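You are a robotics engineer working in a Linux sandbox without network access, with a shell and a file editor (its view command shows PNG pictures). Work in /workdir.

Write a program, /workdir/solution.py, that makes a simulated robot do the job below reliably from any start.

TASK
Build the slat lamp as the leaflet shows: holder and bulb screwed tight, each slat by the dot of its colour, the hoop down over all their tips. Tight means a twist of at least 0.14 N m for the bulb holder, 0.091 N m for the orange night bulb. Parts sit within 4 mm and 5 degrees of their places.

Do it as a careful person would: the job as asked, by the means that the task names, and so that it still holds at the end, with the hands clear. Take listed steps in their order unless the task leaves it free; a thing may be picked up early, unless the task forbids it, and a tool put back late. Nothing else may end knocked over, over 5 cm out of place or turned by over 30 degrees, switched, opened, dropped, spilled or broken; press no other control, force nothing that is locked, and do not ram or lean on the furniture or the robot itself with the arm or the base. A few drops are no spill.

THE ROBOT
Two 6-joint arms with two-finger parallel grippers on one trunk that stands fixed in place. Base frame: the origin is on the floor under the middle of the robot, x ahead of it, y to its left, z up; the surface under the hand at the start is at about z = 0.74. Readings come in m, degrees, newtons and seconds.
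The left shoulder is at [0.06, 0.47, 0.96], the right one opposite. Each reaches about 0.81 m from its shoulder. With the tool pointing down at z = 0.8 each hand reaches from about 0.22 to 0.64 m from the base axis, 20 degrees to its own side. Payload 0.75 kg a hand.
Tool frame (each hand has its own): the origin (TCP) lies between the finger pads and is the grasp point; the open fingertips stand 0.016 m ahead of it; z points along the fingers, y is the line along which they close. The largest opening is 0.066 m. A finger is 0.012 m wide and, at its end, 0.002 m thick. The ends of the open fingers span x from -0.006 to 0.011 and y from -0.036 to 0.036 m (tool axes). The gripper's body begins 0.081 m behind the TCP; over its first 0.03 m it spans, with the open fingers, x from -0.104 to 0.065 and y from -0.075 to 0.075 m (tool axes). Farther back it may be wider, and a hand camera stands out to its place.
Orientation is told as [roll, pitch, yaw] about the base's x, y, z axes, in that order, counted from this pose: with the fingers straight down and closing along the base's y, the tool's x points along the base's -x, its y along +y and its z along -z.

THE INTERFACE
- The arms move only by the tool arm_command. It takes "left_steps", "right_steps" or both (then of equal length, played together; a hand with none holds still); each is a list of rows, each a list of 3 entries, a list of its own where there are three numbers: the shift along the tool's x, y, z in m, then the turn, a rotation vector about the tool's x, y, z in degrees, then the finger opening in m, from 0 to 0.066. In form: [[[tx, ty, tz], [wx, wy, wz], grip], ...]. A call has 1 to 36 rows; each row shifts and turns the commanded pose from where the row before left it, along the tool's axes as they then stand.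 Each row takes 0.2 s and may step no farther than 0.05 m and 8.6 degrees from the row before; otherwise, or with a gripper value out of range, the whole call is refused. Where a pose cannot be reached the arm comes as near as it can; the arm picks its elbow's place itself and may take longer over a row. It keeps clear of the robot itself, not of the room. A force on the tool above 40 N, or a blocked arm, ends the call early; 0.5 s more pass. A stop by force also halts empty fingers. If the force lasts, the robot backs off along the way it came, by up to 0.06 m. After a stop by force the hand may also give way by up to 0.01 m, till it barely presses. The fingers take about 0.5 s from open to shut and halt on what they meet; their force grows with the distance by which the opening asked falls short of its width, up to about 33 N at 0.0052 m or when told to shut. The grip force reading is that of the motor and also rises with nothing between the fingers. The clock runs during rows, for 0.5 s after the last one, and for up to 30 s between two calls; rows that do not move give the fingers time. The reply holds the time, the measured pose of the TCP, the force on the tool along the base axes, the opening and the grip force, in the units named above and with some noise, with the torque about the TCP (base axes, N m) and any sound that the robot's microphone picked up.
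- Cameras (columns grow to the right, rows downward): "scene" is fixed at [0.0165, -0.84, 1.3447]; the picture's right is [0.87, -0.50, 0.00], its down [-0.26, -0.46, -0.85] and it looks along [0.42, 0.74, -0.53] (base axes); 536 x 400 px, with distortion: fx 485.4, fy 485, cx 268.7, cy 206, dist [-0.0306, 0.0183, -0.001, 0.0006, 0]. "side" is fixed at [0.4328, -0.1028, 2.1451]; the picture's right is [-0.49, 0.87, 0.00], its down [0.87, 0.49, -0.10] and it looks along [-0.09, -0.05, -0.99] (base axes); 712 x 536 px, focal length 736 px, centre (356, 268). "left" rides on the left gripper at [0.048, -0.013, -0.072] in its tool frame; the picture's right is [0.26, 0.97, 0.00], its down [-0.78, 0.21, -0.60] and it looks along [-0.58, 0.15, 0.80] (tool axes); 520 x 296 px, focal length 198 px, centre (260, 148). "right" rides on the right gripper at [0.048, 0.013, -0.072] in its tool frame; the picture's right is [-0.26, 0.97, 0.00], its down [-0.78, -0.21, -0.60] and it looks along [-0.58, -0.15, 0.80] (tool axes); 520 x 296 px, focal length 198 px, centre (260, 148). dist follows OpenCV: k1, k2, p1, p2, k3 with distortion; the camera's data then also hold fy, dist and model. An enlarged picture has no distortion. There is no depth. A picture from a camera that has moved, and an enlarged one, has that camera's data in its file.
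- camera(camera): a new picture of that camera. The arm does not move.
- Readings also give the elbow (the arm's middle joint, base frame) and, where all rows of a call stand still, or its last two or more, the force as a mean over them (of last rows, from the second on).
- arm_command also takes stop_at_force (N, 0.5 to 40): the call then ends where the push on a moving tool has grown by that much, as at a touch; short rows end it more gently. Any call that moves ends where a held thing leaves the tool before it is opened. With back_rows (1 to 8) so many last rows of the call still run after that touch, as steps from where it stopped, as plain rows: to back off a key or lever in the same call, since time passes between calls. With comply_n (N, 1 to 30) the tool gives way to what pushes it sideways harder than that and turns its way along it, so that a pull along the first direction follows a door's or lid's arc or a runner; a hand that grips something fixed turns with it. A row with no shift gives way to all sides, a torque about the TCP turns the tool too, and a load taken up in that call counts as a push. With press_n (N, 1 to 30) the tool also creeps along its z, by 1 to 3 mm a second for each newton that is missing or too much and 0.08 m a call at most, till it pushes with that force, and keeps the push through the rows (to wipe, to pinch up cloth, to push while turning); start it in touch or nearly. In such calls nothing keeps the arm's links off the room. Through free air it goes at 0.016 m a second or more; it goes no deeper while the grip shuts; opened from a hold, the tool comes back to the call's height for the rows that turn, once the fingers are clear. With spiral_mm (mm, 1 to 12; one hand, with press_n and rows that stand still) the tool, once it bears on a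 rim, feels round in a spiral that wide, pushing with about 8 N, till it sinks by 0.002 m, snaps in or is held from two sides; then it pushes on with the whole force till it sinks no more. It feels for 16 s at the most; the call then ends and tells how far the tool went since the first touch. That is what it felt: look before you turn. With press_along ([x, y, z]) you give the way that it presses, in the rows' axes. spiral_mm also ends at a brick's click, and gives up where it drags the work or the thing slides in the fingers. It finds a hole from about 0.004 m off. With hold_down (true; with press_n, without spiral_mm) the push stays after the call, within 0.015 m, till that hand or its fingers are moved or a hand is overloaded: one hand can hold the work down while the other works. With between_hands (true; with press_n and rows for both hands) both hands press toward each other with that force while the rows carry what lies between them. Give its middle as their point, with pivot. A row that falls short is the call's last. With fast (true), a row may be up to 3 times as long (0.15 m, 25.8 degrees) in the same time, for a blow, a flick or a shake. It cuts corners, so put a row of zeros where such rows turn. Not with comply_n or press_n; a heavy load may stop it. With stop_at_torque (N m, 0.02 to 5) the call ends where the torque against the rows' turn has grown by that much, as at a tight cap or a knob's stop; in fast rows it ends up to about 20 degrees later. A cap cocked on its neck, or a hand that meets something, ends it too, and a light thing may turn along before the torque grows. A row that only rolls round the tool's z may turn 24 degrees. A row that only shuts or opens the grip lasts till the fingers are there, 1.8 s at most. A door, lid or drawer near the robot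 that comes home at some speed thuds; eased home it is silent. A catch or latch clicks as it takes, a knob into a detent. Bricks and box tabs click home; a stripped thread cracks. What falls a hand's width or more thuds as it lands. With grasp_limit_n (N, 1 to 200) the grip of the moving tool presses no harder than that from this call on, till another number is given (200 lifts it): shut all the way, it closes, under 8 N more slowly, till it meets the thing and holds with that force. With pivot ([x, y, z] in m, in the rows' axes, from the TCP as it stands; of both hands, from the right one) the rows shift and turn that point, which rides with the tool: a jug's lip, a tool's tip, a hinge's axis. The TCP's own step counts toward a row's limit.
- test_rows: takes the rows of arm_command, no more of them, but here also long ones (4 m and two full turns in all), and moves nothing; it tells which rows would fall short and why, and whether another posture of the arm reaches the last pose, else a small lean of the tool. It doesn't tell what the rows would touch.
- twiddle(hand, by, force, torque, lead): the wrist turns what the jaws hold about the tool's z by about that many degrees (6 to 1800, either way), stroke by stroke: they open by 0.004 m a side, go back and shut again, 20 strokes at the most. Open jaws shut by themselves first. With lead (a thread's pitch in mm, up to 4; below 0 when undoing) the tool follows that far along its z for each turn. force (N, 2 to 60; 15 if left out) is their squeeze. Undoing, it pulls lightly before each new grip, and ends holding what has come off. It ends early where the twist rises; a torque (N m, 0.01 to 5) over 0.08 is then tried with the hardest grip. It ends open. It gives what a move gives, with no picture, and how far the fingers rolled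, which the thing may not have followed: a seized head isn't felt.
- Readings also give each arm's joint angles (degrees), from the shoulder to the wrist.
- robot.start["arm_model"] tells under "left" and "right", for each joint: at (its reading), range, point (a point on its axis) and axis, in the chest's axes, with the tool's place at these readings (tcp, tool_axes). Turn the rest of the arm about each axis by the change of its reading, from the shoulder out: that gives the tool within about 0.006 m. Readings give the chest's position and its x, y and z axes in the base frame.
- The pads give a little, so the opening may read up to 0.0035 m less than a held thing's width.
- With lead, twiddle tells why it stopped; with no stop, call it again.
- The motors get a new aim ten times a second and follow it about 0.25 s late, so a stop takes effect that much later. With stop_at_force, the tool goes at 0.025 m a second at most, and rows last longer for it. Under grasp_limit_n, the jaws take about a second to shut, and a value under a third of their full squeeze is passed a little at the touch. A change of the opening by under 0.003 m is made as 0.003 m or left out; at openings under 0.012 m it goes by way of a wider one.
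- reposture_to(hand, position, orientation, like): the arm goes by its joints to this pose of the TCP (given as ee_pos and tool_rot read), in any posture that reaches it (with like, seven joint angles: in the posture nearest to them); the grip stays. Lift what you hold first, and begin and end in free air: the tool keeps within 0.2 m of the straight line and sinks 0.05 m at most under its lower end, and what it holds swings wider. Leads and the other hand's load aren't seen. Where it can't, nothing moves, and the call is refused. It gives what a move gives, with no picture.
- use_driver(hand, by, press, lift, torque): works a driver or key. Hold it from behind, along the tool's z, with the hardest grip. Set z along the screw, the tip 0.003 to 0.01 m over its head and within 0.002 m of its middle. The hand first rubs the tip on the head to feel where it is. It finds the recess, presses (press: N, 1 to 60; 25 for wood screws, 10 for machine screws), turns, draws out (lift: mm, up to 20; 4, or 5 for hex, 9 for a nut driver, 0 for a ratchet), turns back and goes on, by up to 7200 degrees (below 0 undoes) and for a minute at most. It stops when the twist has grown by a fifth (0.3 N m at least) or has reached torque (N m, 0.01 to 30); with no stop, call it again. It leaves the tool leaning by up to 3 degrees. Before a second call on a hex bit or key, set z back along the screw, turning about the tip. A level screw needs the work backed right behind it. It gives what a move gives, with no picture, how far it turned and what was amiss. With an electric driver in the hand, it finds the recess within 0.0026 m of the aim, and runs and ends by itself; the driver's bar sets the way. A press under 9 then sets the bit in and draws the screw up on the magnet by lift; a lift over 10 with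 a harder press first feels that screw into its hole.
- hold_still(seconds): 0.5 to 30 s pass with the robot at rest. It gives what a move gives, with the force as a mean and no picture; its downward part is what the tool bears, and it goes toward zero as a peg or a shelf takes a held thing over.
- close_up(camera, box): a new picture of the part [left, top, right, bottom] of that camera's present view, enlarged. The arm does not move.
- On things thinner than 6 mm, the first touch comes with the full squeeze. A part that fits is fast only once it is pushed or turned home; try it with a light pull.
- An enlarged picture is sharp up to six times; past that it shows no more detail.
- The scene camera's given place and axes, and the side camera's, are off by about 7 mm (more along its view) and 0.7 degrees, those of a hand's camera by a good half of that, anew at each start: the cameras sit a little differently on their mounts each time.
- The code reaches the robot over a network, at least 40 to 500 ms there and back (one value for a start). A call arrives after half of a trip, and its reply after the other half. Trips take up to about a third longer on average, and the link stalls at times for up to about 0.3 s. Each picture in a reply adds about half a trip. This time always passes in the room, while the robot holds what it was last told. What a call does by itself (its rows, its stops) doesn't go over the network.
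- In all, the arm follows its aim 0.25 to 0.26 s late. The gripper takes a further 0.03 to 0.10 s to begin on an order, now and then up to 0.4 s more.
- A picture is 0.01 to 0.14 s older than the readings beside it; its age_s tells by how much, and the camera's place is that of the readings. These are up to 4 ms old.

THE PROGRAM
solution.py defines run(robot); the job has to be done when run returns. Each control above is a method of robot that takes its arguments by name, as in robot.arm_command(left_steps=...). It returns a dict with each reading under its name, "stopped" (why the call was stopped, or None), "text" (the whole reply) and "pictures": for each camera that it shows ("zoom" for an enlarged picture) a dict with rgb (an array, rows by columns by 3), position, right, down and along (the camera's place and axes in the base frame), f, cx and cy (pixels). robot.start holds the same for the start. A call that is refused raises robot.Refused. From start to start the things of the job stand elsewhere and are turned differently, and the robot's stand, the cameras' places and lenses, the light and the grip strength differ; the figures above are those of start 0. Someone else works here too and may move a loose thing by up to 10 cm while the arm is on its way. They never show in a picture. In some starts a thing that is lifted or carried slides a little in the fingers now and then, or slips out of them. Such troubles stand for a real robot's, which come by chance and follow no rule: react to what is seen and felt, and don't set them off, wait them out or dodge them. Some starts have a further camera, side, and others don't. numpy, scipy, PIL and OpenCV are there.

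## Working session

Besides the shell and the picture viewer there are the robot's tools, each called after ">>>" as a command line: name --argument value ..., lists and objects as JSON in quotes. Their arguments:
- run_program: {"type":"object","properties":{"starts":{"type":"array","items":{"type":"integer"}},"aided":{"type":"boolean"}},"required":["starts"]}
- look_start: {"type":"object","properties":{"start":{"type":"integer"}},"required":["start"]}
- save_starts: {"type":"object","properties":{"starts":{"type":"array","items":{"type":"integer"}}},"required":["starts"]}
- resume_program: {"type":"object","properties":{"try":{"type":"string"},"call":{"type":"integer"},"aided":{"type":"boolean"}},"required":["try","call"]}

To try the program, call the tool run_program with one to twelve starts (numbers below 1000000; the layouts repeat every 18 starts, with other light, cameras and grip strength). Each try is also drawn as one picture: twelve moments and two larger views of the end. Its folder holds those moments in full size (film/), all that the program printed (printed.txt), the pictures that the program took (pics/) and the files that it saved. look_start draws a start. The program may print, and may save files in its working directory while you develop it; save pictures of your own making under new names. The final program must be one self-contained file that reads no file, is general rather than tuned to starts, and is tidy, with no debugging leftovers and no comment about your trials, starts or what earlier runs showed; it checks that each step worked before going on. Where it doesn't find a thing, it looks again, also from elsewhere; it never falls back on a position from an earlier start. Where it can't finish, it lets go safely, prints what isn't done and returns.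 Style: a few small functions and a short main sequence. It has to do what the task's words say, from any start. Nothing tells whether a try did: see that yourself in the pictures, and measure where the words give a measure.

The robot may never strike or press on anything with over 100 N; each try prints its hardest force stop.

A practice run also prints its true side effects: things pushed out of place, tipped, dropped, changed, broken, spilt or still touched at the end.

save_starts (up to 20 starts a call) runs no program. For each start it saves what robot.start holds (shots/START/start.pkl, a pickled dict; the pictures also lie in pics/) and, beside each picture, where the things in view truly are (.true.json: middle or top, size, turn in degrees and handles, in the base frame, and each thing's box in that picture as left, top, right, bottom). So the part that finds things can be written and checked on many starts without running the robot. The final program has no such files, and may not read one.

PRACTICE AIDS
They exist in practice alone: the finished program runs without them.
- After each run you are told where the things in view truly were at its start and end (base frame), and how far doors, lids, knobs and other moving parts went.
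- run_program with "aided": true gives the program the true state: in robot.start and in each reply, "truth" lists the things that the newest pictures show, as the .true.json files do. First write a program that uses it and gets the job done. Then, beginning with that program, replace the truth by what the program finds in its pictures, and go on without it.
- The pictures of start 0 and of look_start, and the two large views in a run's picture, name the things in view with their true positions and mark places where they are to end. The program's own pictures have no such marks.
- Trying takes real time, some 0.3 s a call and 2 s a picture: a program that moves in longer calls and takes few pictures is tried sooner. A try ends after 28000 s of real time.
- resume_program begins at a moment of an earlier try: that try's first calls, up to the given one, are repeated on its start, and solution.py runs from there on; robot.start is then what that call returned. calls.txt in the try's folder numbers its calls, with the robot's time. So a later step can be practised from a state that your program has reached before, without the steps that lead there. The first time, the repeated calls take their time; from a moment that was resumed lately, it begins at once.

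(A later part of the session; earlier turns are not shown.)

```bash
cd /workdir && cat src/40_sight.py src/50_moves.py
```

```text
# ---------------------------------------------------------------- seeing the parts

def lathe(*profile):
    """Points of a round body, from pairs of height and radius in mm."""
    ring = heading(np.arange(36) * 10 * DEG)
    return np.concatenate([height * Z + radius * ring for height, radius in profile]) * MM


def spiral(radius, low, high):
    return (np.linspace(low, high, 24)[:, None] * Z + radius * heading(np.arange(24) * 105 * DEG)) * MM


def slat_shape():
    rim = [(-1, 0, 0), (1, 0, 0)] + [(np.cos(a), 116, np.sin(a)) for a in np.linspace(0, np.pi, 11)]
    return np.array([(x * r, y, z + up * r) for x, z, up in rim for r, y in ((9, 0.7), (9, -0.7), (8.3, 1.5), (8.3, -1.5))]) * MM


# The convex pieces of each part, in its own frame.
SHAPES = {"slat": [slat_shape()],
          "holder": [lathe((0, 14.2), (3, 14.7), (36, 14.7), (38, 14.2))],
          "bulb": [lathe((18, 7), (21, 9.5), (29, 12.7), (49, 12.8), (55.5, 11), (59, 7), (60, 3)), lathe((0, 3), (4, 6), (18, 6.5))],
          "hoop": [lathe((0, 59.5), (15, 59.5))]}
# Points at which each part shows its colour.
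PAINT = {"slat": spiral(0, 20, 115), "holder": spiral(11, 7, 31), "bulb": spiral(6, 36, 52), "hoop": spiral(48, 12, 12)}


def in_sight(camera, points, balls):
    """Whether each point is seen from the camera's place without a ball in between."""
    way, to_balls = camera - points, balls[:, :3] - points[..., None, :]
    along = (to_balls * unit(way)[..., None, :]).sum(-1)
    between = (along > 0) & (along < np.linalg.norm(way, axis=-1, keepdims=True) - 35 * MM)
    return ~(between & ((to_balls ** 2).sum(-1) - along ** 2 < (balls[:, 3] + MM) ** 2)).any(-1)


def outline(view, name, frame):
    """Points on the part's outline in a picture, their outward normals there, and the part's mask."""
    points, normals, mask = [], [], np.zeros(view.rgb.shape[:2], np.uint8)
    for shape in SHAPES[name]:
        corners = place(frame, shape)
        corners = corners[cv2.convexHull(view.pixels(corners).astype(np.float32), returnPoints=False)[:, 0]]
        pixels = view.pixels(corners)
        sides = np.roll(pixels, -1, 0) - pixels
        ends = np.r_[0, np.cumsum(np.linalg.norm(sides, axis=1))]
        at = np.interp(np.arange(1, ends[-1], np.clip(ends[-1] / 150, 2, 5)), ends, np.arange(len(ends)))[:2000]
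        side = at.astype(int)
        points.append(corners[side] + (at - side)[:, None] * (np.roll(corners, -1, 0) - corners)[side])
        normals.append(unit(sides[side] @ [[0, -1], [1, 0]]))
        cv2.fillConvexPoly(mask, (np.clip(pixels - 0.5, -3e4, 3e4) * 16).astype(np.int32), 1, shift=4)
    points, normals = np.concatenate(points), np.concatenate(normals)
    keep = view.sees(points, 4) & (view.colours((view.pixels(points) + 2 * normals)[None], mask)[0] == 0)
    return points[keep], normals[keep], mask


def hue(colours):
    """Colours without their brightness: how much redder than green and how much greener than blue they are."""
    return -np.diff(np.log(colours + 8.0))


def colour_match(colours, name):
    """From 0 to 1, how like the named colour these are, allowing for light that makes it paler or deeper."""
    seen, known = hue(colours), np.array(HUES[name])
    depth = np.clip(seen @ known / (known @ known), 0.55, 1.3)
    off = np.linalg.norm(seen - depth[..., None] * known, axis=-1) / (0.16 + 0.12 * np.linalg.norm(known))
    return np.exp(-off ** 2) * (colours.max(-1) > (100 if name in ("cream", "orange") else 30))


def colour_change(colours, axis):
    """How the colour changes along an axis of a picture; mere shading counts for less."""
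    light = np.log(colours + 20)
    return 2 * np.gradient(light - 0.6 * light.mean(-1, keepdims=True), axis=axis)


def edge_offsets(view, points, normals, mask, reach):
    """How far outward from each point of an outline the picture puts the edge, how surely, and the contrast."""
    step = max(0.7, reach / 14)
    offsets = np.arange(-16, 17) * step
    lines = view.pixels(points)[:, None] + offsets[:, None] * normals[:, None]
    colours, inside = view.colours(lines, view.smooth), view.colours(lines, mask) > 0
    bins = tuple(np.moveaxis(colours // 8, -1, 0).astype(int))
    shares = []
    for part in (inside, ~inside & (offsets > 0)):
        counts = np.zeros((32, 32, 32))
        np.add.at(counts, bins, part / (part.sum() + 1))
        shares.append(gaussian_filter(counts, 1)[bins] + 2e-5)
    belongs = np.clip(np.log(shares[0] / shares[1]), -2, 2)
    edges = 1 - 0.04 / (np.linalg.norm(colour_change(colours, 1), axis=-1) + 0.04)
    evidence = 0.5 * (np.cumsum(belongs, 1) - belongs / 2) + 4 * edges - 2 * (offsets / reach) ** 2
    weights = softmax(evidence, axis=1)
    mean = weights @ offsets
    return mean, np.sqrt(weights @ offsets ** 2 - mean ** 2 + step ** 2 / 2), edges[:, 15:18].max(1)


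def clearness(view, thing, frame):
    """From 0 to 1, how well a picture shows a part at a frame: its outline, on every side, and its colour."""
    points, normals, mask = outline(view, thing.name, frame)
    if len(points) < 20:
        return 0
    contrasts, sides = edge_offsets(view, points, normals, mask, 4)[2], np.exp(6 * (normals @ normals.T - 1))
    score = (contrasts.mean() + (sides @ contrasts / sides.sum(1)).min()) / 2
    colours = paint(view, thing.name, frame)
    if thing.colour and len(colours) > 3:
        light = np.log(colours.max(1) + 8)
        score *= min(1, 1.7 * np.mean(colour_match(colours, thing.colour) * (light > np.median(light) - 0.4)))
    return score


def paint(view, name, frame):
    points = place(frame, PAINT[name])
    return view.colours(view.pixels(points)[None], view.smooth)[0, view.sees(points)]


def outline_misfit(view, name, frame, pivot, freedom, reach):
    """For each point of the outline: how the freedoms move it, its share, and where the edge is and how surely."""
    points, normals, mask = outline(view, name, frame)
    if len(points) < 10:
        return np.zeros((0, 9))
    scale = view.focal / np.linalg.norm(points - view.frame[:3, 3], axis=1).mean()
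    tries = [view.pixels(place(nudged(pivot, 0.01 * step) @ inverse(pivot), points)) for step in np.diag(freedom)]
    slopes = ((np.array(tries) - view.pixels(points)) * normals).sum(-1).T / 0.01
    shares = 1 / np.exp(30 * (normals @ normals.T - 1)).sum(1)  # short sides count as much as long ones
    return np.column_stack([slopes, shares, *edge_offsets(view, points, normals, mask, max(reach * scale, 4))[:2]])


def fit_part(views, thing, pivot, freedom, starts):
    """Fits a part's outline to the pictures, moving it along and about the axes of pivot by about freedom.

    Tells how clearly it shows then, and if it does, the part keeps its new frame.
    """
    best, on_pivot = (0, thing.frame), inverse(pivot) @ thing.frame
    views = [view for view in views if len(outline(view, thing.name, thing.frame)[0]) >= 30] or views
    for change in np.random.default_rng(0).normal(0, 1, (starts, 6)) * (np.arange(starts)[:, None] > 0):
        for reach in np.array([6, 6, 4, 3, 2, 1.5, 1, 0.6]) * MM:
            moved = nudged(pivot, change * freedom)
            table = np.concatenate([outline_misfit(view, thing.name, moved @ on_pivot, moved, freedom, reach) for view in views])
            slopes, (shares, offsets, spreads), step = table[:, :6], table[:, 6:].T, np.zeros(6)
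            for loose in (6, 3, 2):
                weights = 3 * shares / (spreads ** 2 + ((offsets - slopes @ step) / loose) ** 2)
                step = np.linalg.solve(slopes.T * weights @ slopes + np.eye(6), slopes.T * weights @ offsets - change)
            change = change + step
        frame = nudged(pivot, change * freedom) @ on_pivot
        score = np.mean([clearness(view, thing, frame) for view in views]) - 0.002 * change @ change
        best = max(best, (score, frame), key=lambda fit: fit[0])
    if best[0] > CLEAR:
        thing.frame = best[1]
    return best[0]


def edge_field(image):
    """The strength of the edge at each pixel, times the cosine and the sine of twice its direction."""
    across, down = (colour_change(cv2.GaussianBlur(image, (0, 0), 1), axis) for axis in (1, 0))
    change = np.sqrt((across ** 2 + down ** 2).sum(-1, keepdims=True))
    return np.dstack([(across ** 2 - down ** 2).sum(-1), 2 * (across * down).sum(-1)]) / (change + 1e-6) / (change + 0.02)


def scan(view, thing, frames, half):
    """Slides the look of a part at each of the frames over a level square; the best matches come first."""
    step, camera, level = 1.5 * MM, view.frame[:3, 3], place(frames[0], Z * thing.size / 2)
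    pad, found = round(thing.size.max() / 2 / step) + 8, []
    top = view.from_above(level, half + pad * step, step)
    field = np.dstack([edge_field(top), colour_match(top, thing.colour)]).astype(np.float32)
    field *= view.shows(view.pixels(level_grid(level, half + pad * step, step)), 3)[..., None]

    def flat(points):
        on_level = camera + (points - camera) * (level[2] - camera[2]) / (points[:, 2:] - camera[2])
        return np.clip((on_level - level)[:, :2] / step + pad, 0, 2 * pad)

    for frame in frames:
        mask, painted = np.zeros((2 * pad + 1, 2 * pad + 1, 3), np.float32), np.zeros((2 * pad + 1,) * 2)
        for shape in SHAPES[thing.name]:
            cv2.fillConvexPoly(mask, cv2.convexHull((16 * flat(place(frame, shape))).astype(np.int32)), (1, 1, 1), shift=4)
        np.add.at(painted, tuple(flat(place(frame, PAINT[thing.name])).round().astype(int).T[::-1]), 0.02)
        edges = edge_field(mask)
        match = cv2.matchTemplate(field, np.dstack([edges / np.linalg.norm(edges, axis=2).sum(), painted]).astype(np.float32), cv2.TM_CCORR)
        for j, i in np.argwhere((match == cv2.dilate(match, np.ones((15, 15)))) & (match > 0.6)):
            found.append((match[j, i], shifted(frame, np.r_[np.array([i, j]) - len(match) // 2, 0] * step)))
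    return [frame for _, frame in sorted(found, key=lambda match: -match[0])]


# ---------------------------------------------------------------- choosing how to move a thing

Grasp = namedtuple("Grasp", "tool cost width opening")  # tool: the tool's frame in the thing's
Move = namedtuple("Move", "cost arm source grasp target entry", defaults=[0])


def pinch(point, axes):
    """The tool frame that has the middle of the fingers' ends at a point."""
    return pose(point - axes @ np.array([3, 0, 9]) * MM, axes)


def slat_grasps():
    """Near the tip: by the faces, best with a lean at which the hand's camera sees the foot, or by the edges."""
    grasps = []
    for lean, flip in itertools.product(range(-70, 71, 5), (0, 180)):
        cost = abs(lean + 5) / 12 + 3 * (not -15 <= lean <= 10)
        for depth in (6, 12):
            tool = pinch(Z * (SLAT[2] - depth * MM), downward(flip * DEG, lean * DEG))
            grasps.append(Grasp(tool, cost + (depth < 10), SLAT[1], 13 * MM))
        tool = pinch(Z * (SLAT[2] - 13 * MM), downward((flip + 90) * DEG, lean * DEG))
        grasps.append(Grasp(tool, cost + 12, SLAT[0], 24 * MM))
    return grasps


def flat_grasps():
    """By the edges, with no more of the fingers than gets down beside a slat that lies flat."""
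    grasps = []
    for height, lean, side, flip in itertools.product((110, 85, 62, 38, 13), range(42, 140, 8), (-1, 1), (90, 270)):
        axes = downward(flip * DEG, side * lean * DEG)
        short = np.sign(axes[1, 2]) * (7 * abs(axes[1, 2]) + 5 * abs(axes[1, 0]) - 1) * MM * Y
        grasps.append(Grasp(pinch(height * MM * Z - short, axes), 14 + (110 - height) / 25, SLAT[0], 26 * MM))
    return grasps


def round_grasps(heights, width, extra=0):
    """Across a round body at heights on its axis, with the hand tipped from its top end by any angle."""
    grasps = []
    for height, tip, flip, spin in itertools.product(heights, range(35, 140, 10), (0, 1), range(-36, 37, 9)):
        axes = about(2, spin * DEG) @ downward(flip * np.pi, (1 - 2 * flip) * tip * DEG)
        short = (1 + abs(spin) / 12) * MM * (axes[:, 2] * [1, 1, 0])  # keeps the lower finger off the mat
        cost = abs(spin) / 12 + abs(tip - 55) / 30 + abs(height - heights[0]) / 8 + extra
        grasps.append(Grasp(pinch(height * MM * Z - short, axes), cost, width, width + 10 * MM))
    return grasps


def hoop_grasps():
    """By the wall, with one finger inside."""
    return [Grasp(pinch(np.array([0, 48.5, 9]) * MM, downward(flip * DEG, lean * DEG)), abs(lean) / 15, 22 * MM, 34 * MM)
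            for lean, flip in itertools.product(range(-60, 61, 10), (0, 180))]


def likenesses(name, frame):
    """The frames in which a part takes up the same room in the same way."""
    if name == "slat":
        return frame @ pose(axes=about(2, np.array([0, np.pi])))
    if abs(frame[2, 2]) > 0.8:
        return frame @ pose(axes=about(2, np.arange(24) * 15 * DEG))
    return pose(frame[:3, 3], pointing(frame[:3, 2]))[None]


def awkwardness(arm, tools, opening, things):
    """What speaks against the hand going straight down to each of these frames; infinite where it cannot."""
    both = np.stack([tools, shifted(tools, LIFT * Z)])
    possible = arm.reaches(both).all(0) & (tools[..., 2, 2] < -0.3)
    cost = np.full(possible.shape, np.inf)
    if possible.any():
        q = arm.solve(both[:, possible])
        gap = gaps(arm, q.reshape(-1, 6), things, hand_balls(opening)).reshape(2, -1).min(0) / MM
        strain = np.maximum(0, 25 * DEG - q[1, :, 2]) * 8 + np.maximum(0, 25 * DEG - q[0, :, 4]) * 8
        cost[possible] = np.where(gap > -1, 20 / (abs(gap) + 2) + 20 * (gap < 0), np.inf) + strain + 0.2 * abs(q[0, :, 3:]) @ [1, 0, 1]
    return cost


def grasp_costs(frames, choices, things):
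    """Half the cost of a move, for each of the thing's frames and each choice of arm and grasp."""
    costs = np.zeros((len(frames), len(choices)))
    for arm, opening in {(arm, grasp.opening) for arm, grasp in choices}:
        alike = [k for k, choice in enumerate(choices) if choice[0] is arm and choice[1].opening == opening]
        costs[:, alike] = awkwardness(arm, frames[:, None] @ np.array([choices[k][1].tool for k in alike]), opening, things)
    return costs + [(grasp.cost + (arm.side == "left") + 6) / 2 for arm, grasp in choices]


def plan_move(arms, thing, target, things, rests=np.zeros((0, 4, 4))):
    """The first move of the least awkward way to the target, by way of the rests if that helps."""
    others = [other for other in things if other is not thing]
    sources, targets = likenesses(thing.name, thing.frame), likenesses(thing.name, target)
    choices = list(itertools.product(arms, KINDS[thing.name].grasps))
    costs = grasp_costs(np.r_[sources, targets], choices, others)
    useful = np.union1d(*(np.argsort(part.min(0))[:100] for part in np.split(costs, [len(sources)])))
    if len(rests):
        choices = [choices[k] for k in useful]
        costs = np.r_[costs[:, useful], grasp_costs(rests, choices, others)]
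    frames = np.r_[sources, targets, rests]
    steps = np.array([(row + costs).min(1) for row in costs])
    to_go = dijkstra(steps, indices=len(sources) + np.arange(len(targets)), min_only=True)
    totals = (steps + to_go)[:len(sources), len(sources):]
    start, end = np.add(np.unravel_index(totals.argmin(), totals.shape), (0, len(sources)))
    arm, grasp = choices[(costs[start] + costs[end]).argmin()]
    return Move(totals.min(), arm, frames[start], grasp, frames[end])


def slot_frame(slot):
    """The frame of a slat in a slot, in the lamp's frame."""
    return pose(SLOT_RING * heading(SLOT_ANGLES[slot]) - SLOT_DEPTH * Z, about(2, SLOT_ANGLES[slot] + np.pi / 2))


# Per part: its box, the ways to take it, and how far it enters what takes it.
Kind = namedtuple("Kind", "size grasps entry")
KINDS = {"slat": Kind(SLAT, slat_grasps() + flat_grasps(), SLOT_DEPTH),
         "holder": Kind(np.array([29.5, 29.5, 38]) * MM, round_grasps((22, 30, 10), 29.5 * MM), 3.5 * MM),
         "bulb": Kind(np.array([25.5, 25.5, 60]) * MM, round_grasps((38, 45), 25.5 * MM) + round_grasps((11,), 13 * MM, 3), 13.4 * MM),
         "hoop": Kind(np.array([119, 119, 15]) * MM, hoop_grasps(), 10 * MM)}
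```

```bash
cd /workdir && cat src/60_look.py src/65_find.py
```

```text
# ---------------------------------------------------------------- the room: getting about and looking

class Room:
    """The arms, and all that is known of where things are."""

    def __init__(self, robot):
        self.arms = [Arm(robot, "right"), Arm(robot, "left")]
        self.lamp = self.board = None  # the lamp's base stands in stops on a board, and both can shift
        self.dot_colours = None
        self.parts = []

    def other(self, arm):
        return self.arms[arm is self.arms[0]]

    def things(self):
        if self.board is None:
            return [Thing("all that stands about", pose([0.6, 0, TABLE_Z]), (2, 3, 0.18))]
        return fixtures(self.board) + self.parts

    def obstacles(self, arm):
        return [thing for thing in self.things() if thing is not arm.load] + self.other(arm).body()

    def hiding(self, subject, arms=None):
        """Balls that fill what may hide a thing: the other parts, the woodwork and the hands."""
        things = [thing for thing in self.things() if thing is not subject and thing.size.max() < 0.3 and thing.name != "plate"]
        hands = [place_balls(arm.tool(), hand_balls(arm.read("width"))) for arm in arms or self.arms]
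        return np.concatenate(hands + [place_balls(thing.frame, thing.balls) for thing in things])

    def ground(self, point):
        """The height of what a thing would lie on at this point."""
        return max(thing.corners[:, 2].max() for thing in fixtures(self.board)
                   if thing.name in ("table", "mat", "rack", "disc") and thing.distances(np.r_[point[:2], thing.middle[2]]) < 0)

    def gap(self, thing, frame):
        """How far a thing at this frame would be from all else but the table and the mat."""
        balls = place_balls(frame, thing.balls)
        return min((other.distances(balls[:, :3]) - balls[:, 3]).min() for other in self.things()
                   if other is not thing and other.name not in ("table", "mat"))

    def move_lamp(self, lamp):
        shift = pose((lamp - self.lamp)[:3, 3] * [1, 1, 0])
        for part in self.parts:
            if all(part is not arm.load for arm in self.arms):
                part.frame = (lamp @ inverse(self.lamp) if part.on_lamp else shift) @ part.frame
        self.lamp, self.board = lamp, shift @ self.board


def go(room, arm, tool):
    """Brings a hand to a frame by a free way, halting once shortly before it to learn the sag there."""
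    *corners, end = find_route(arm, arm.solve(tool), room.obstacles(arm), arm.balls())
    for corner in corners:
        arm.swing(corner)
    distance = np.linalg.norm((arm.tool() - tool)[:3, 3]) + 0.1 * abs(end - arm.goal).max()
    if distance > 90 * MM and gaps(arm, end[None], room.obstacles(arm), arm.balls()) < 25 * MM:
        arm.swing(end + (arm.goal - end) * 55 * MM / distance)
    arm.swing(end)


def park(room, arm):
    if not arm.parked:
        go(room, arm, pose([0.3, arm.read_shoulder[1, 3], 1.05], downward(0.0)))
        arm.parked = True


def travel(room, arm, tool):
    """Brings a hand to a frame, with the other one out of the way unless it holds something."""
    if room.other(arm).load is None:
        park(room, room.other(arm))
    go(room, arm, tool)


def vantages(arm, point, distances):
    """Tool frames within reach that aim the hand's camera at a point, and the directions from it to the camera."""
    bearing, tilt, spin, distance = np.array(list(itertools.product(
        range(0, 360, 20), range(5, 80, 12), range(0, 360, 30), distances))).T
    gaze = about(2, bearing * DEG) @ about(1, np.pi - tilt * DEG) @ about(2, spin * DEG)
    axes = gaze @ about(1, 22 * DEG)
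    tools = pose(point - distance[:, None] * gaze[:, :, 2] - axes @ arm.mount[:3, 3], axes)
    possible = arm.reaches(tools, REACH - 8 * MM)
    return tools[possible], -gaze[possible, :, 2], distance[possible]


def sees(arm, tool, points, hiding):
    """Which of the points the hand's camera would see with the tool at a frame."""
    camera = tool @ arm.mount
    balls = np.r_[hiding, place_balls(tool, hand_balls(arm.read("width")))]
    return arm.lens.shows(arm.lens.pixels(points, camera), 5) & in_sight(camera[:3, 3], points, balls)


def find_vantage(room, arms, points, subject, wish, barred):
    """The arm and tool frame that see the points best; wish gives the cost of each direction to look from."""
    best = (np.inf, None, None)
    for arm in arms:
        tools, directions, distances = vantages(arm, points.mean(0), (0.18, 0.24, 0.31, 0.39))
        q, hiding = arm.solve(tools), room.hiding(subject, [room.other(arm)])
        costs = wish(directions) + 6 * distances + 0.15 * abs(q - arm.goal).sum(1) + 0.5 * arm.parked
        for tool in barred:
            costs += 9 * (np.linalg.norm((tools - tool)[:, :3, 3], axis=1) < 0.1)
        things = room.obstacles(arm) + [CLUTTER]
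        order = np.argsort(costs)[:1000]
        for k in order[gaps(arm, q[order], things, arm.balls()) > 18 * MM]:
            if costs[k] < best[0]:
                cost = costs[k] + 8 * np.mean(~sees(arm, tools[k], points, hiding))
                best = min(best, (cost, arm, tools[k]), key=lambda choice: choice[0])
    if best[1] is None:
        raise Trouble("there is no place to look from")
    return best[1:]


def padded(points, margin):
    return (points[:, None] + margin * np.r_[np.eye(3), -np.eye(3)]).reshape(-1, 3)


def look(room, arm, points, subject=None):
    """An enlarged picture of the points that knows what may hide the subject in it."""
    view = arm.look(points)
    if subject is not None and subject.name == "slat" and subject.frame[2, 2] > 0.95 and subject is not arm.load:
        view.floor = room.ground(subject.frame[:3, 3]) + MM
    balls = room.hiding(subject)
    depth = (balls[:, :3] - view.frame[:3, 3]) @ view.frame[:3, 2]
    view.hiding = balls[(depth > 0) & view.shows(view.pixels(balls[:, :3]), -(view.focal * balls[:, 3] / depth)[:, None])]
    return view


def look_from(room, arms, points, subject, wish, margin=20 * MM):
    """A picture of the points from the best place that one of the arms can get to."""
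    barred = []
    for _ in range(4):
        arm, tool = find_vantage(room, arms, points, subject, wish, barred)
        try:
            travel(room, arm, tool)
            return look(room, arm, padded(points, margin), subject)
        except NoWay:
            barred.append(tool)
    raise Trouble("there is no way to a place to look from")


def see_lamp(room, arm):
    """The frame of the lamp's base by those of its dots that this hand's camera sees from where it is."""
    rims = padded(dots_of(room.lamp), 3 * MM)
    shown = sees(arm, arm.tool(), rims, room.hiding(None)).reshape(12, 6).sum(1) > 2
    if not shown.any():
        return room.lamp
    view = arm.look(padded(dots_of(room.lamp)[shown], 12 * MM))
    numbers, pixels = find_dots(view, room.lamp, 5 * MM)
    level = pose(np.r_[room.lamp[:2, 3], DISC_Z], about(2, rotvec(room.lamp[:3, :3])[2]))
    return fit_lamp(view, level, numbers, pixels, sizes(2, 2, 1, 0.3, 0.3, 0.8)) if numbers else room.lamp


# ---------------------------------------------------------------- finding things

def find_lamp(room):
    """Looks down on the table from one spot after another until the ring of slots shows."""
    for x, y in itertools.product((0.36, 0.28, 0.42), (-0.16, 0.16, -0.36, 0.36)):
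        arm = room.arms[y > 0]
        travel(room, arm, pose([x, y, 1.03], downward(0.0, 15 * DEG)))
        middle = np.array([x + 0.08, y, DISC_Z])
        view = arm.look(padded(middle[None], 0.26))
        score, pixels = find_slot_ring(view, middle, 0.2)
        if score > 0.35:
            ray = view.frame[:3, :3] @ np.r_[(pixels.mean(0) - view.centre) / view.focal, 1]
            lamp = pose(view.frame[:3, 3] + ray * (DISC_Z - view.frame[2, 3]) / ray[2])
            if sight_lamp(arm.look(padded(dots_of(lamp), 30 * MM)), lamp, 30 * MM):
                room.lamp = room.board = lamp
                return arm
    raise Trouble("the lamp's base is nowhere to be seen")


def calibrate(room, arm, loose):
    """Looks at the base's dots in postures as unlike as can be, from afar at first, and fits the arm's errors to them."""
    tried = [arm.goal]
    for count, distances, margin in ((4, (0.28, 0.34, 0.42), 50 * MM), (13, (0.16, 0.2, 0.26, 0.33), 22 * MM)):
        room.parts = [Thing("slats", room.lamp @ pose([-0.012, y, 0]), (0.28, 0.03 + margin, 0.08 + margin)) for y in (-0.155, 0.155)]
        q = arm.solve(vantages(arm, room.lamp[:3, 3], distances)[0])
        q = q[(gaps(arm, q, room.things() + [CLUTTER], arm.balls()) > margin - MM) & (abs(q[:, 3:]) < np.array([70, 115, 155]) * DEG).all(1)]
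        while len(arm.sightings) < count and len(tried) < count + 10:
            unlike = np.linalg.norm((q[:, None] - tried) * [3, 1.5, 1.5, 2, 2, 1], axis=2).min(1)
            tried.append(q[(unlike - 0.35 * abs(q - arm.goal).sum(1)).argmax()])
            search = 70 * MM if len(arm.sightings) < 2 else 20 * MM
            travel(room, arm, arm.tool(tried[-1]))
            view = arm.look(padded(dots_of(room.lamp), search))
            if dots := sight_lamp(view, room.lamp, search):
                arm.sightings.append((view, *dots))
                room.lamp = room.board = arm.calibrate(room.lamp, loose)
        if len(arm.sightings) < count - 2:
            raise Trouble(f"the {arm.side} hand's camera does not see the lamp's base well enough")


def name_colours(samples):
    """Sorts twelve things, each given by some of its pixels, into three of each of the slats' colours."""
    names = SLAT_COLOURS * 3
    scores = np.array([np.median(hue(colours), axis=0) for colours in samples]) @ unit(np.array([HUES[name] for name in names])).T
    return [names[k] for k in linear_sum_assignment(scores, maximize=True)[1]]


def read_dots(room, arm):
    seen = [view.colours(view.pixels(dots_of(room.lamp))[None], view.smooth)[0] for view, _, _ in arm.sightings]
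    room.dot_colours = name_colours(np.swapaxes(seen, 0, 1))


def refit(thing, views, starts=1):
    """Corrects the frame of a thing at rest by its outline in pictures, and tells whether it is there."""
    if thing.name == "slat" and thing.frame[2, 2] > 0.95:
        pivot, freedom = thing.frame, sizes(1.5, 1.5, 0.3, 1.5, 0.7, 1)
    else:
        pivot, freedom = pose(thing.middle), sizes(4, 4, 0.5, 0.5, 0.5, 6)
    return fit_part(views, thing, pivot, freedom, starts) > CLEAR


def find_slats(room):
    """Sees each of the slats in the two racks, and its colour."""
    room.parts = [Thing("slat", room.board @ pose([x, y, MAT_Z - DISC_Z], about(2, np.pi / 2)), SLAT)
                  for x in np.arange(6) * 0.046 - 0.127 for y in (-0.155, 0.155)]
    seen = {}
    for bearing, side in itertools.product((225, 135, 250, 110, 200, 160), (0, 1)):
        if unseen := [slat for slat in room.parts[side::2] if slat not in seen]:
            way = unit(heading(bearing * DEG) + 0.8 * Z)
            points = np.array([place(slat.frame, Z * z) for slat in unseen for z in (0.03, 0.08, 0.13)])
            view = look_from(room, room.arms, points, None, lambda ways: -8 * ways @ way)
            for slat in unseen:
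                view.hiding, view.floor = room.hiding(slat), RACK_Z + MM
                if len(paint(view, "slat", slat.frame)) > 12 and refit(slat, [view], 3):
                    seen[slat] = paint(view, "slat", slat.frame)
    if len(seen) < 12:
        raise Trouble("not all the slats stand in the racks")
    for slat, colour in zip(seen, name_colours(seen.values())):
        slat.colour = colour


def resting(thing, spot, count=24):
    """Frames in which a thing can rest on a spot."""
    if thing.name == "hoop":
        return pose(spot)[None]
    lying = pointing(heading(np.arange(count) * 2 * np.pi / count)) @ about(2, np.pi / 2 * (thing.name == "slat"))
    return pose(spot + Z * thing.size.min() / 2, lying) @ pose(-Z * thing.size / 2)


def suspects(room, thing, view, spot, half):
    """Frames at which a picture seems to show a thing that rests on the table, the clearest first."""
    frames = resting(thing, spot)
    if thing.name == "holder":
        frames = np.r_[frames[:12], [pose(spot - 4 * MM * Z)]]
    found, middles = [], []
    for frame in scan(view, thing, frames, half):
        trial = Thing(thing.name, frame, thing.size, thing.colour)
        if len(middles) < 8 and sum(np.linalg.norm(trial.middle - middle) < 25 * MM for middle in middles) < 2:
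            middles.append(trial.middle)
            way = trial.middle - view.frame[:3, 3]
            trial.frame = shifted(frame, way / way[2] * (room.ground(trial.middle) - trial.corners[:, 2].min()))
            if len(paint(view, thing.name, trial.frame)) > 12 and room.gap(thing, trial.frame) > -12 * MM:
                found.append((fit_part([view], trial, pose(trial.middle), sizes(3, 3, 2, 1, 1, 8), 2), trial.frame))
    return [frame for score, frame in sorted(found, key=lambda fit: -fit[0]) if score > CLEAR]


def coloured_room(room, thing, views, spot, half):
    """The points of the largest piece of free room round a spot that has the thing's colour in all the pictures."""
    grid = level_grid(spot, half, 4 * MM) + np.arange(-3, 36)[:, None, None, None] * 4 * MM * Z
    masks = [cv2.dilate(np.uint8(colour_match(np.float32(view.smooth), thing.colour) > 0.3), np.ones((5, 5))) for view in views]
    pixels = [view.pixels(grid.reshape(len(grid), -1, 3)) for view in views]
    hits = np.array([view.shows(at) & (view.colours(at, mask) > 0) for view, at, mask in zip(views, pixels, masks)])
    keep = hits.sum(0) > 1
    points, hits = grid.reshape(len(grid), -1, 3)[keep], hits[:, keep]
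    misses = [~hit & view.sees(points) for view, hit in zip(views, hits)]
    taken = [other.distances(points) < (7 * MM if other.colour == thing.colour or other.name == "leaflet" else -2 * MM)
             for other in room.things() if other is not thing]
    keep[keep] = ~np.any(misses + taken, 0)
    pieces, count = label(keep.reshape(grid.shape[:3]), np.ones((3, 3, 3)))
    return grid[pieces == 1 + np.bincount(pieces.ravel())[1:].argmax()] if count else np.zeros((0, 3))


def fallen_slat(room, thing, views, spot, half):
    """Frames at which pictures from several sides seem to show a slat, however it lies or leans."""
    points = coloured_room(room, thing, views, spot, half)
    if len(points) < 40:
        return []
    along = np.linalg.svd(points - points.mean(0), full_matrices=False)[2][0]
    reach, fits = (points - points.mean(0)) @ along, []
    for end, roll in itertools.product((reach.min(), reach.max()), np.arange(4) * 45 * DEG):
        for way in (along, -along):
            middle = pose(points.mean(0) + (end - np.sign(end) * (SLAT[2] / 2 + 2 * MM)) * along, pointing(way) @ about(2, roll))
            trial = Thing("slat", middle @ pose(-Z * SLAT / 2), SLAT, thing.colour)
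            fits.append((fit_part(views, trial, middle, sizes(3, 3, 5, 3, 3, 15), 2), trial.frame))
    score, frame = max(fits, key=lambda fit: fit[0])
    return [frame] if score > CLEAR else []


def socket_evidence(view, frame):
    """Above zero if the picture puts the holder's wide socket at its frame's far end and the narrow hole at the near one."""
    evidence = 0
    for end, height in ((1, 38), (-1, 0)):
        facing = end * frame[:3, 2] @ unit(view.frame[:3, 3] - place(frame, height * MM * Z))
        inner, outer = (np.median(view.colours(view.pixels(place(frame, lathe((height, r))))[None])) for r in (6.5, 12))
        evidence += end * max(facing - 0.2, 0) * (0.7 - inner / outer)
    return evidence


def examine(room, thing):
    """Looks at a thing closely from two sides, corrects its frame, and tells whether it is there."""
    along = thing.frame[:3, 2] if abs(thing.frame[2, 2]) < 0.7 else Y
    aside = np.cross(along, Z) * (0.3 if thing.name == "holder" else 2)
    views = []
    for way in (unit(along + aside) + Z, Z - unit(along + aside)):
        views.append(look_from(room, room.arms, thing.corners, thing, lambda ways: -8 * ways @ unit(way), 18 * MM))
    if fit_part(views, thing, pose(thing.middle), sizes(3, 3, 4, 4, 4, 5), 8) < CLEAR:
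        return False
    if thing.name == "holder" and sum(socket_evidence(view, thing.frame) for view in views) < 0:
        thing.frame = thing.frame @ pose(Z * thing.size, about(1, np.pi))
    return True


def locate(room, thing):
    """Searches the table for a loose thing, outward from where it was thought to be."""
    start, half = thing.middle, 0.14
    unseen = np.array(list(itertools.product(np.arange(0.24, 0.72, 0.02), np.arange(-0.86, 0.7, 0.02), [MAT_Z])))
    unseen = unseen[np.linalg.norm(unseen - start, axis=1).argsort()]
    for _ in range(3 if thing.name == "slat" else 24):
        near = unseen[np.linalg.norm(unseen - unseen[0], axis=1) < 0.09]
        view = look_from(room, room.arms, near[::3], thing, lambda ways: -8 * ways[:, 2], 35 * MM)
        if thing.name == "slat":
            sides = [look_from(room, room.arms, near[::3], thing, lambda ways: -8 * ways @ unit(heading(bearing * DEG) + Z), 45 * MM)
                     for bearing in (90, 180, 270)]
            frames = fallen_slat(room, thing, [view] + sides, near.mean(0), half + 0.04)
        else:
            frames = suspects(room, thing, view, near.mean(0), half)[:2]
        for thing.frame in frames:
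            if examine(room, thing):
                return
        seen = view.sees(padded(unseen[1:], 25 * MM)).reshape(-1, 6).all(1)
        unseen = unseen[1:][~seen | (abs(unseen[1:] - near.mean(0)).max(1) > half)]
    raise Trouble(f"the {thing.colour} {thing.name} is nowhere to be seen")


def find_part(room, name, colour, x, y):
    """Finds one of the parts that lie loose, beginning the search at a spot beside the base."""
    room.parts.append(Thing(name, room.board @ pose([x, y, MAT_Z - DISC_Z]), KINDS[name].size, colour))
    locate(room, room.parts[-1])
    return room.parts[-1]
```

```bash
cd /workdir && cat src/70_handle.py src/80_build.py
```

```text
# ---------------------------------------------------------------- taking and putting

def descend(arm, tool, heights):
    """Brings the open fingers down to a frame by way of some heights over it, and tells whether they got there."""
    for height in heights:
        arm.settle()
        arm.slide(shifted(tool, height * MM * Z))
    return any(arm.steer(tool)[2] < limit * MM for limit in (1.5, 2, 3))


def take(room, thing, move):
    """Grips a thing and lifts it, after a last look at it."""
    arm, thing.frame = move.arm, move.source
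    arm.opening = move.grasp.opening
    travel(room, arm, shifted(thing.frame @ move.grasp.tool, LIFT * Z))
    if not refit(thing, [look(room, arm, padded(thing.corners, 8 * MM), thing)], 4):
        raise Trouble(f"the {thing.name} is not where it was")
    tool = thing.frame @ move.grasp.tool
    if not descend(arm, tool, (21, 12, 5)):
        raise Trouble(f"the fingers met something over the {thing.name}")
    if thing.name == "slat" and abs(thing.frame[2, 1]) > 0.9:
        arm.steer(shifted(tool, -2.5 * MM * Z))  # it is only as high as the arm is unsure, so feel for what it lies on
    if not 0.85 * move.grasp.width - 1.5 * MM < arm.grip(0, grasp_limit_n=200) < 1.12 * move.grasp.width + 0.5 * MM:
        raise Trouble(f"the fingers missed the {thing.name}")
    off = inverse(arm.tool()) @ tool
    arm.load, arm.hold = thing, pose(off[:3, 3] * [1, 0, 1], about(1, rotvec(off[:3, :3])[1])) @ inverse(move.grasp.tool)
    arm.opening, thing.on_lamp = 0, False
    arm.rise()


def measure_load(room, arm, watched):
    """Finds how the thing sits in the fingers: with this hand's camera, or if watched from two sides with the other's."""
    thing, watcher, views = arm.load, room.other(arm), []
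    if watched:
        points = np.r_[place(thing.frame, FOOT), [thing.middle]] if thing.name == "slat" else thing.corners
        way, freedom = thing.frame[:3, 1], sizes(3, 2, 3, 1.5, 3, 1.5)
        for _ in range(2):
            views.append(look_from(room, [watcher], points, thing, lambda ways: 5 * (1 - abs(ways @ way))))
            views[-1].frame = room.lamp @ inverse(see_lamp(room, watcher)) @ views[-1].frame
            way = unit(np.cross(views[-1].frame[:3, 3] - thing.middle, Z))
        park(room, watcher)
    else:
        views.append(look(room, arm, padded(thing.corners[::2] if thing.name == "slat" else thing.corners, 16 * MM), thing))
        freedom = sizes(1.5, 0.4, 1.5, 0.6, 2.5, 0.6)
    pads, shape = arm.tool() @ pose(np.array([3, 0, 9]) * MM), Thing(thing.name, thing.frame, thing.size)
    for widening, starts, needed in ((1, 8, CLEAR + 0.15), (np.array([2.5, 1, 2.5, 1.5, 3, 1.5]), 24, CLEAR)):
        if fit_part(views, shape, pads, freedom * widening, starts) > needed:
            arm.hold = inverse(arm.tool()) @ shape.frame
            return
    raise Trouble(f"the {thing.name} does not show clearly in the fingers")


def staging(room, arm, target):
    """Where to wait with the load beside its target, and whether the hand's own camera sees enough of it there."""
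    sideways = np.array([0, 20, -20, 35, -35]) * MM
    frames = shifted(target, LIFT * Z + sideways[:, None] * target[:3, 1])
    tools = frames @ inverse(arm.hold)
    hiding = room.hiding(arm.load, [room.other(arm)])
    seen = np.array([sees(arm, tool, place(frame, FOOT), hiding).all() if arm.load.name == "slat" else arm.load.name == "holder"
                     for tool, frame in zip(tools, frames)])
    room_left = np.minimum(gaps(arm, arm.solve(tools), room.obstacles(arm), arm.balls()), 11 * MM)
    best = np.argmax(room_left + 5 * MM * seen - abs(sideways) / 50 - ~arm.reaches(tools))
    return tools[best], seen[best]


def lower(arm, target, entry):
    """Lines the load up over the rim of its place and brings it down until it bears on something.

    The first stretch sets every joint going the way that it will keep. Tells how far above the place the load stays.
    """
    for height in (12 * MM, 7.5 * MM):
        arm.slide(shifted(target, (entry + height) * Z) @ inverse(arm.hold))
        arm.settle()
    off, free_sag, push, entering = (arm.load.frame - target)[:3, 3], arm.sag, 0, False
    for _ in range(18):
        if off[2] > entry + 4.5 * MM or (off[2] > entry > 0 and np.linalg.norm(off[:2]) > 1.1 * MM):
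            height = max(off[2] - 2.5 * MM, entry + 1.5 * MM) + max(push, 0)
        else:
            height, entering = max(off[2] - 5 * MM, -2 * MM), True
        off = arm.steer(shifted(target, height * Z), arm.hold) + height * Z
        push += entering * (off[2] - height)
        if off[2] < MM or push > min(2 * MM + off[2], 9 * MM):
            break
    arm.settle()
    arm.sag = free_sag
    return off[2]


def let_go(arm, opening):
    arm.load = None
    arm.grip(opening)
    arm.rise()


def put(room, move, tries):
    """Sets the load down at the move's target and lets go, once it has gone all the way there."""
    arm, thing = move.arm, move.arm.load
    tool, seen = staging(room, arm, room.lamp @ move.target)
    travel(room, arm, tool)
    if move.entry:
        room.move_lamp(see_lamp(room, arm))
    measure_load(room, arm, watched=move.entry > 0 and (not seen or tries % 3 > 0))
    if lower(arm, room.lamp @ move.target, move.entry) > max(0.55 * move.entry, 2.5 * MM):
        raise Trouble(f"the {thing.name} did not go all the way down")
    let_go(arm, move.grasp.opening)
    thing.frame = room.lamp @ move.target
    if thing.name == "slat" and move.entry:
        view = look(room, arm, padded(thing.corners, 8 * MM), thing)
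        if fit_part([view], thing, thing.frame, sizes(1, 1, 2, 2, 2, 1), 4) < CLEAR or not sits_at(room, thing, move.target, 0.6):
            raise Trouble("the slat does not show straight in its slot")


def sits_at(room, thing, home, tolerance=1):
    off = inverse(room.lamp @ home) @ thing.frame
    return np.linalg.norm(off[:3, 3]) < tolerance * 4 * MM and off[2, 2] > np.cos(tolerance * 5 * DEG)


def recover(room, thing):
    """After a mishap: draws the hands up, and finds the thing again unless it is still held."""
    for arm in room.arms:
        if arm.load is not None and arm.read("width") < 0.4 * min(arm.load.size.min(), 13 * MM):
            arm.load = None
        if arm.load is None and arm.opening == 0:
            arm.grip(arm.read("width") + 10 * MM)
        if not arm.parked:
            arm.rise(20 * MM)
    if all(arm.load is None for arm in room.arms) and not examine(room, thing):
        locate(room, thing)
# ---------------------------------------------------------------- the steps of the job

def rests(room, thing):
    """Frames in which the thing can be laid on the mat clear of all else, to be taken anew."""
    spots = place(room.board, np.array([(x, y, MAT_Z - DISC_Z) for x in (-0.11, -0.03, 0.05) for y in (-0.31, -0.245, 0.245, 0.31)]))
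    frames = np.concatenate([resting(thing, spot, 12) for spot in spots])
    if thing.name == "hoop":
        frames = np.concatenate([likenesses("hoop", frame)[::2] for frame in frames])
    return np.array([frame for frame in frames if room.gap(thing, frame) > 8 * MM])


def next_move(room, thing, home):
    """The move that takes a part toward its home on the lamp; its target is given in the lamp's frame."""
    move = plan_move(room.arms, thing, room.lamp @ home, room.things())
    if move.cost > 25 and not (thing.name == "slat" and thing.frame[2, 2] > 0.95 and move.cost < np.inf):
        move = plan_move(room.arms, thing, room.lamp @ home, room.things(), rests(room, thing))
    if move.cost == np.inf:
        raise Trouble(f"the {thing.name} cannot be reached")
    target = inverse(room.lamp) @ move.target
    return move._replace(target=target, entry=KINDS[thing.name].entry * (np.linalg.norm((target - home)[:3, 3]) < MM))


def bring(room, thing, home):
    """Moves a part to its home on the lamp, trying again after whatever goes wrong."""
    tries = 0
    for _ in range(8):
        try:
            if all(arm.load is None for arm in room.arms):
                move, tries = next_move(room, thing, home), 0
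                take(room, thing, move)
            tries += 1
            put(room, move, tries - 1)
        except Trouble as trouble:
            print(f"Trying again: {trouble}.")
            recover(room, thing)
        thing.on_lamp = all(arm.load is None for arm in room.arms) and sits_at(room, thing, home)
        if thing.on_lamp:
            return
    raise Trouble(f"the {thing.name} does not get to its place")


def screw(room, thing, seat, twist, force):
    """Turns a part down onto its thread, stroke by stroke, until it takes clearly more than the twist."""
    tools = pose(place(room.lamp, Z * (seat + thing.size[2] - 3 * MM)), downward(np.arange(72) * 5 * DEG))
    arm = next(arm for arm in room.arms if arm.reaches(shifted(tools, 40 * MM * Z)).any())
    tool = tools[abs(arm.solve(tools)[:, 5] + 130 * DEG).argmin()]
    arm.opening = opening = thing.size[0] + 13 * MM
    travel(room, arm, shifted(tool, 40 * MM * Z))
    room.move_lamp(see_lamp(room, arm))
    tool[:2, 3] = room.lamp[:2, 3]
    descend(arm, tool, (28, 14, 6))
    readings = []
    for stroke in range(9):
        if arm.grip(0, grasp_limit_n=force + 3 * max(stroke - 4, 0)) < thing.size[0] - 4 * MM:
            break
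        for _ in range(22):
            arm.follow([arm.goal + np.array([0, 0, 0, 0, 0, 12]) * DEG], rest=2)
            readings.append(arm.read("wrist_torque")[2])
            if readings[-1] > np.median(readings + [0.05] * 3) + twist + 0.08:
                arm.grip(opening)
                arm.rise(35 * MM)
                thing.frame = room.lamp @ pose(seat * Z)
                return
        arm.grip(opening)
        arm.follow(arm.goal - np.outer(np.arange(1, 13), [0, 0, 0, 0, 0, 22 * DEG]))
        arm.steer(tool)
    raise Trouble(f"the {thing.name} does not get tight")


def choose_slat(room, slot):
    """The slat for this slot that leaves the best ones for the later slots of its colour."""
    free = [part for part in room.parts if part.colour == room.dot_colours[slot] and not part.on_lamp]
    things, costs = room.things(), []
    for later in SLOT_ORDER[SLOT_ORDER.index(slot):]:
        target = room.lamp @ slot_frame(later)
        if room.dot_colours[later] == room.dot_colours[slot]:
            costs.append([min(plan_move(room.arms, slat, target, things).cost, 70 - 10 * len(costs)) for slat in free])
        things = things + [Thing("slat", target, SLAT)]
    return free[linear_sum_assignment(np.square(costs))[1][0]]
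```

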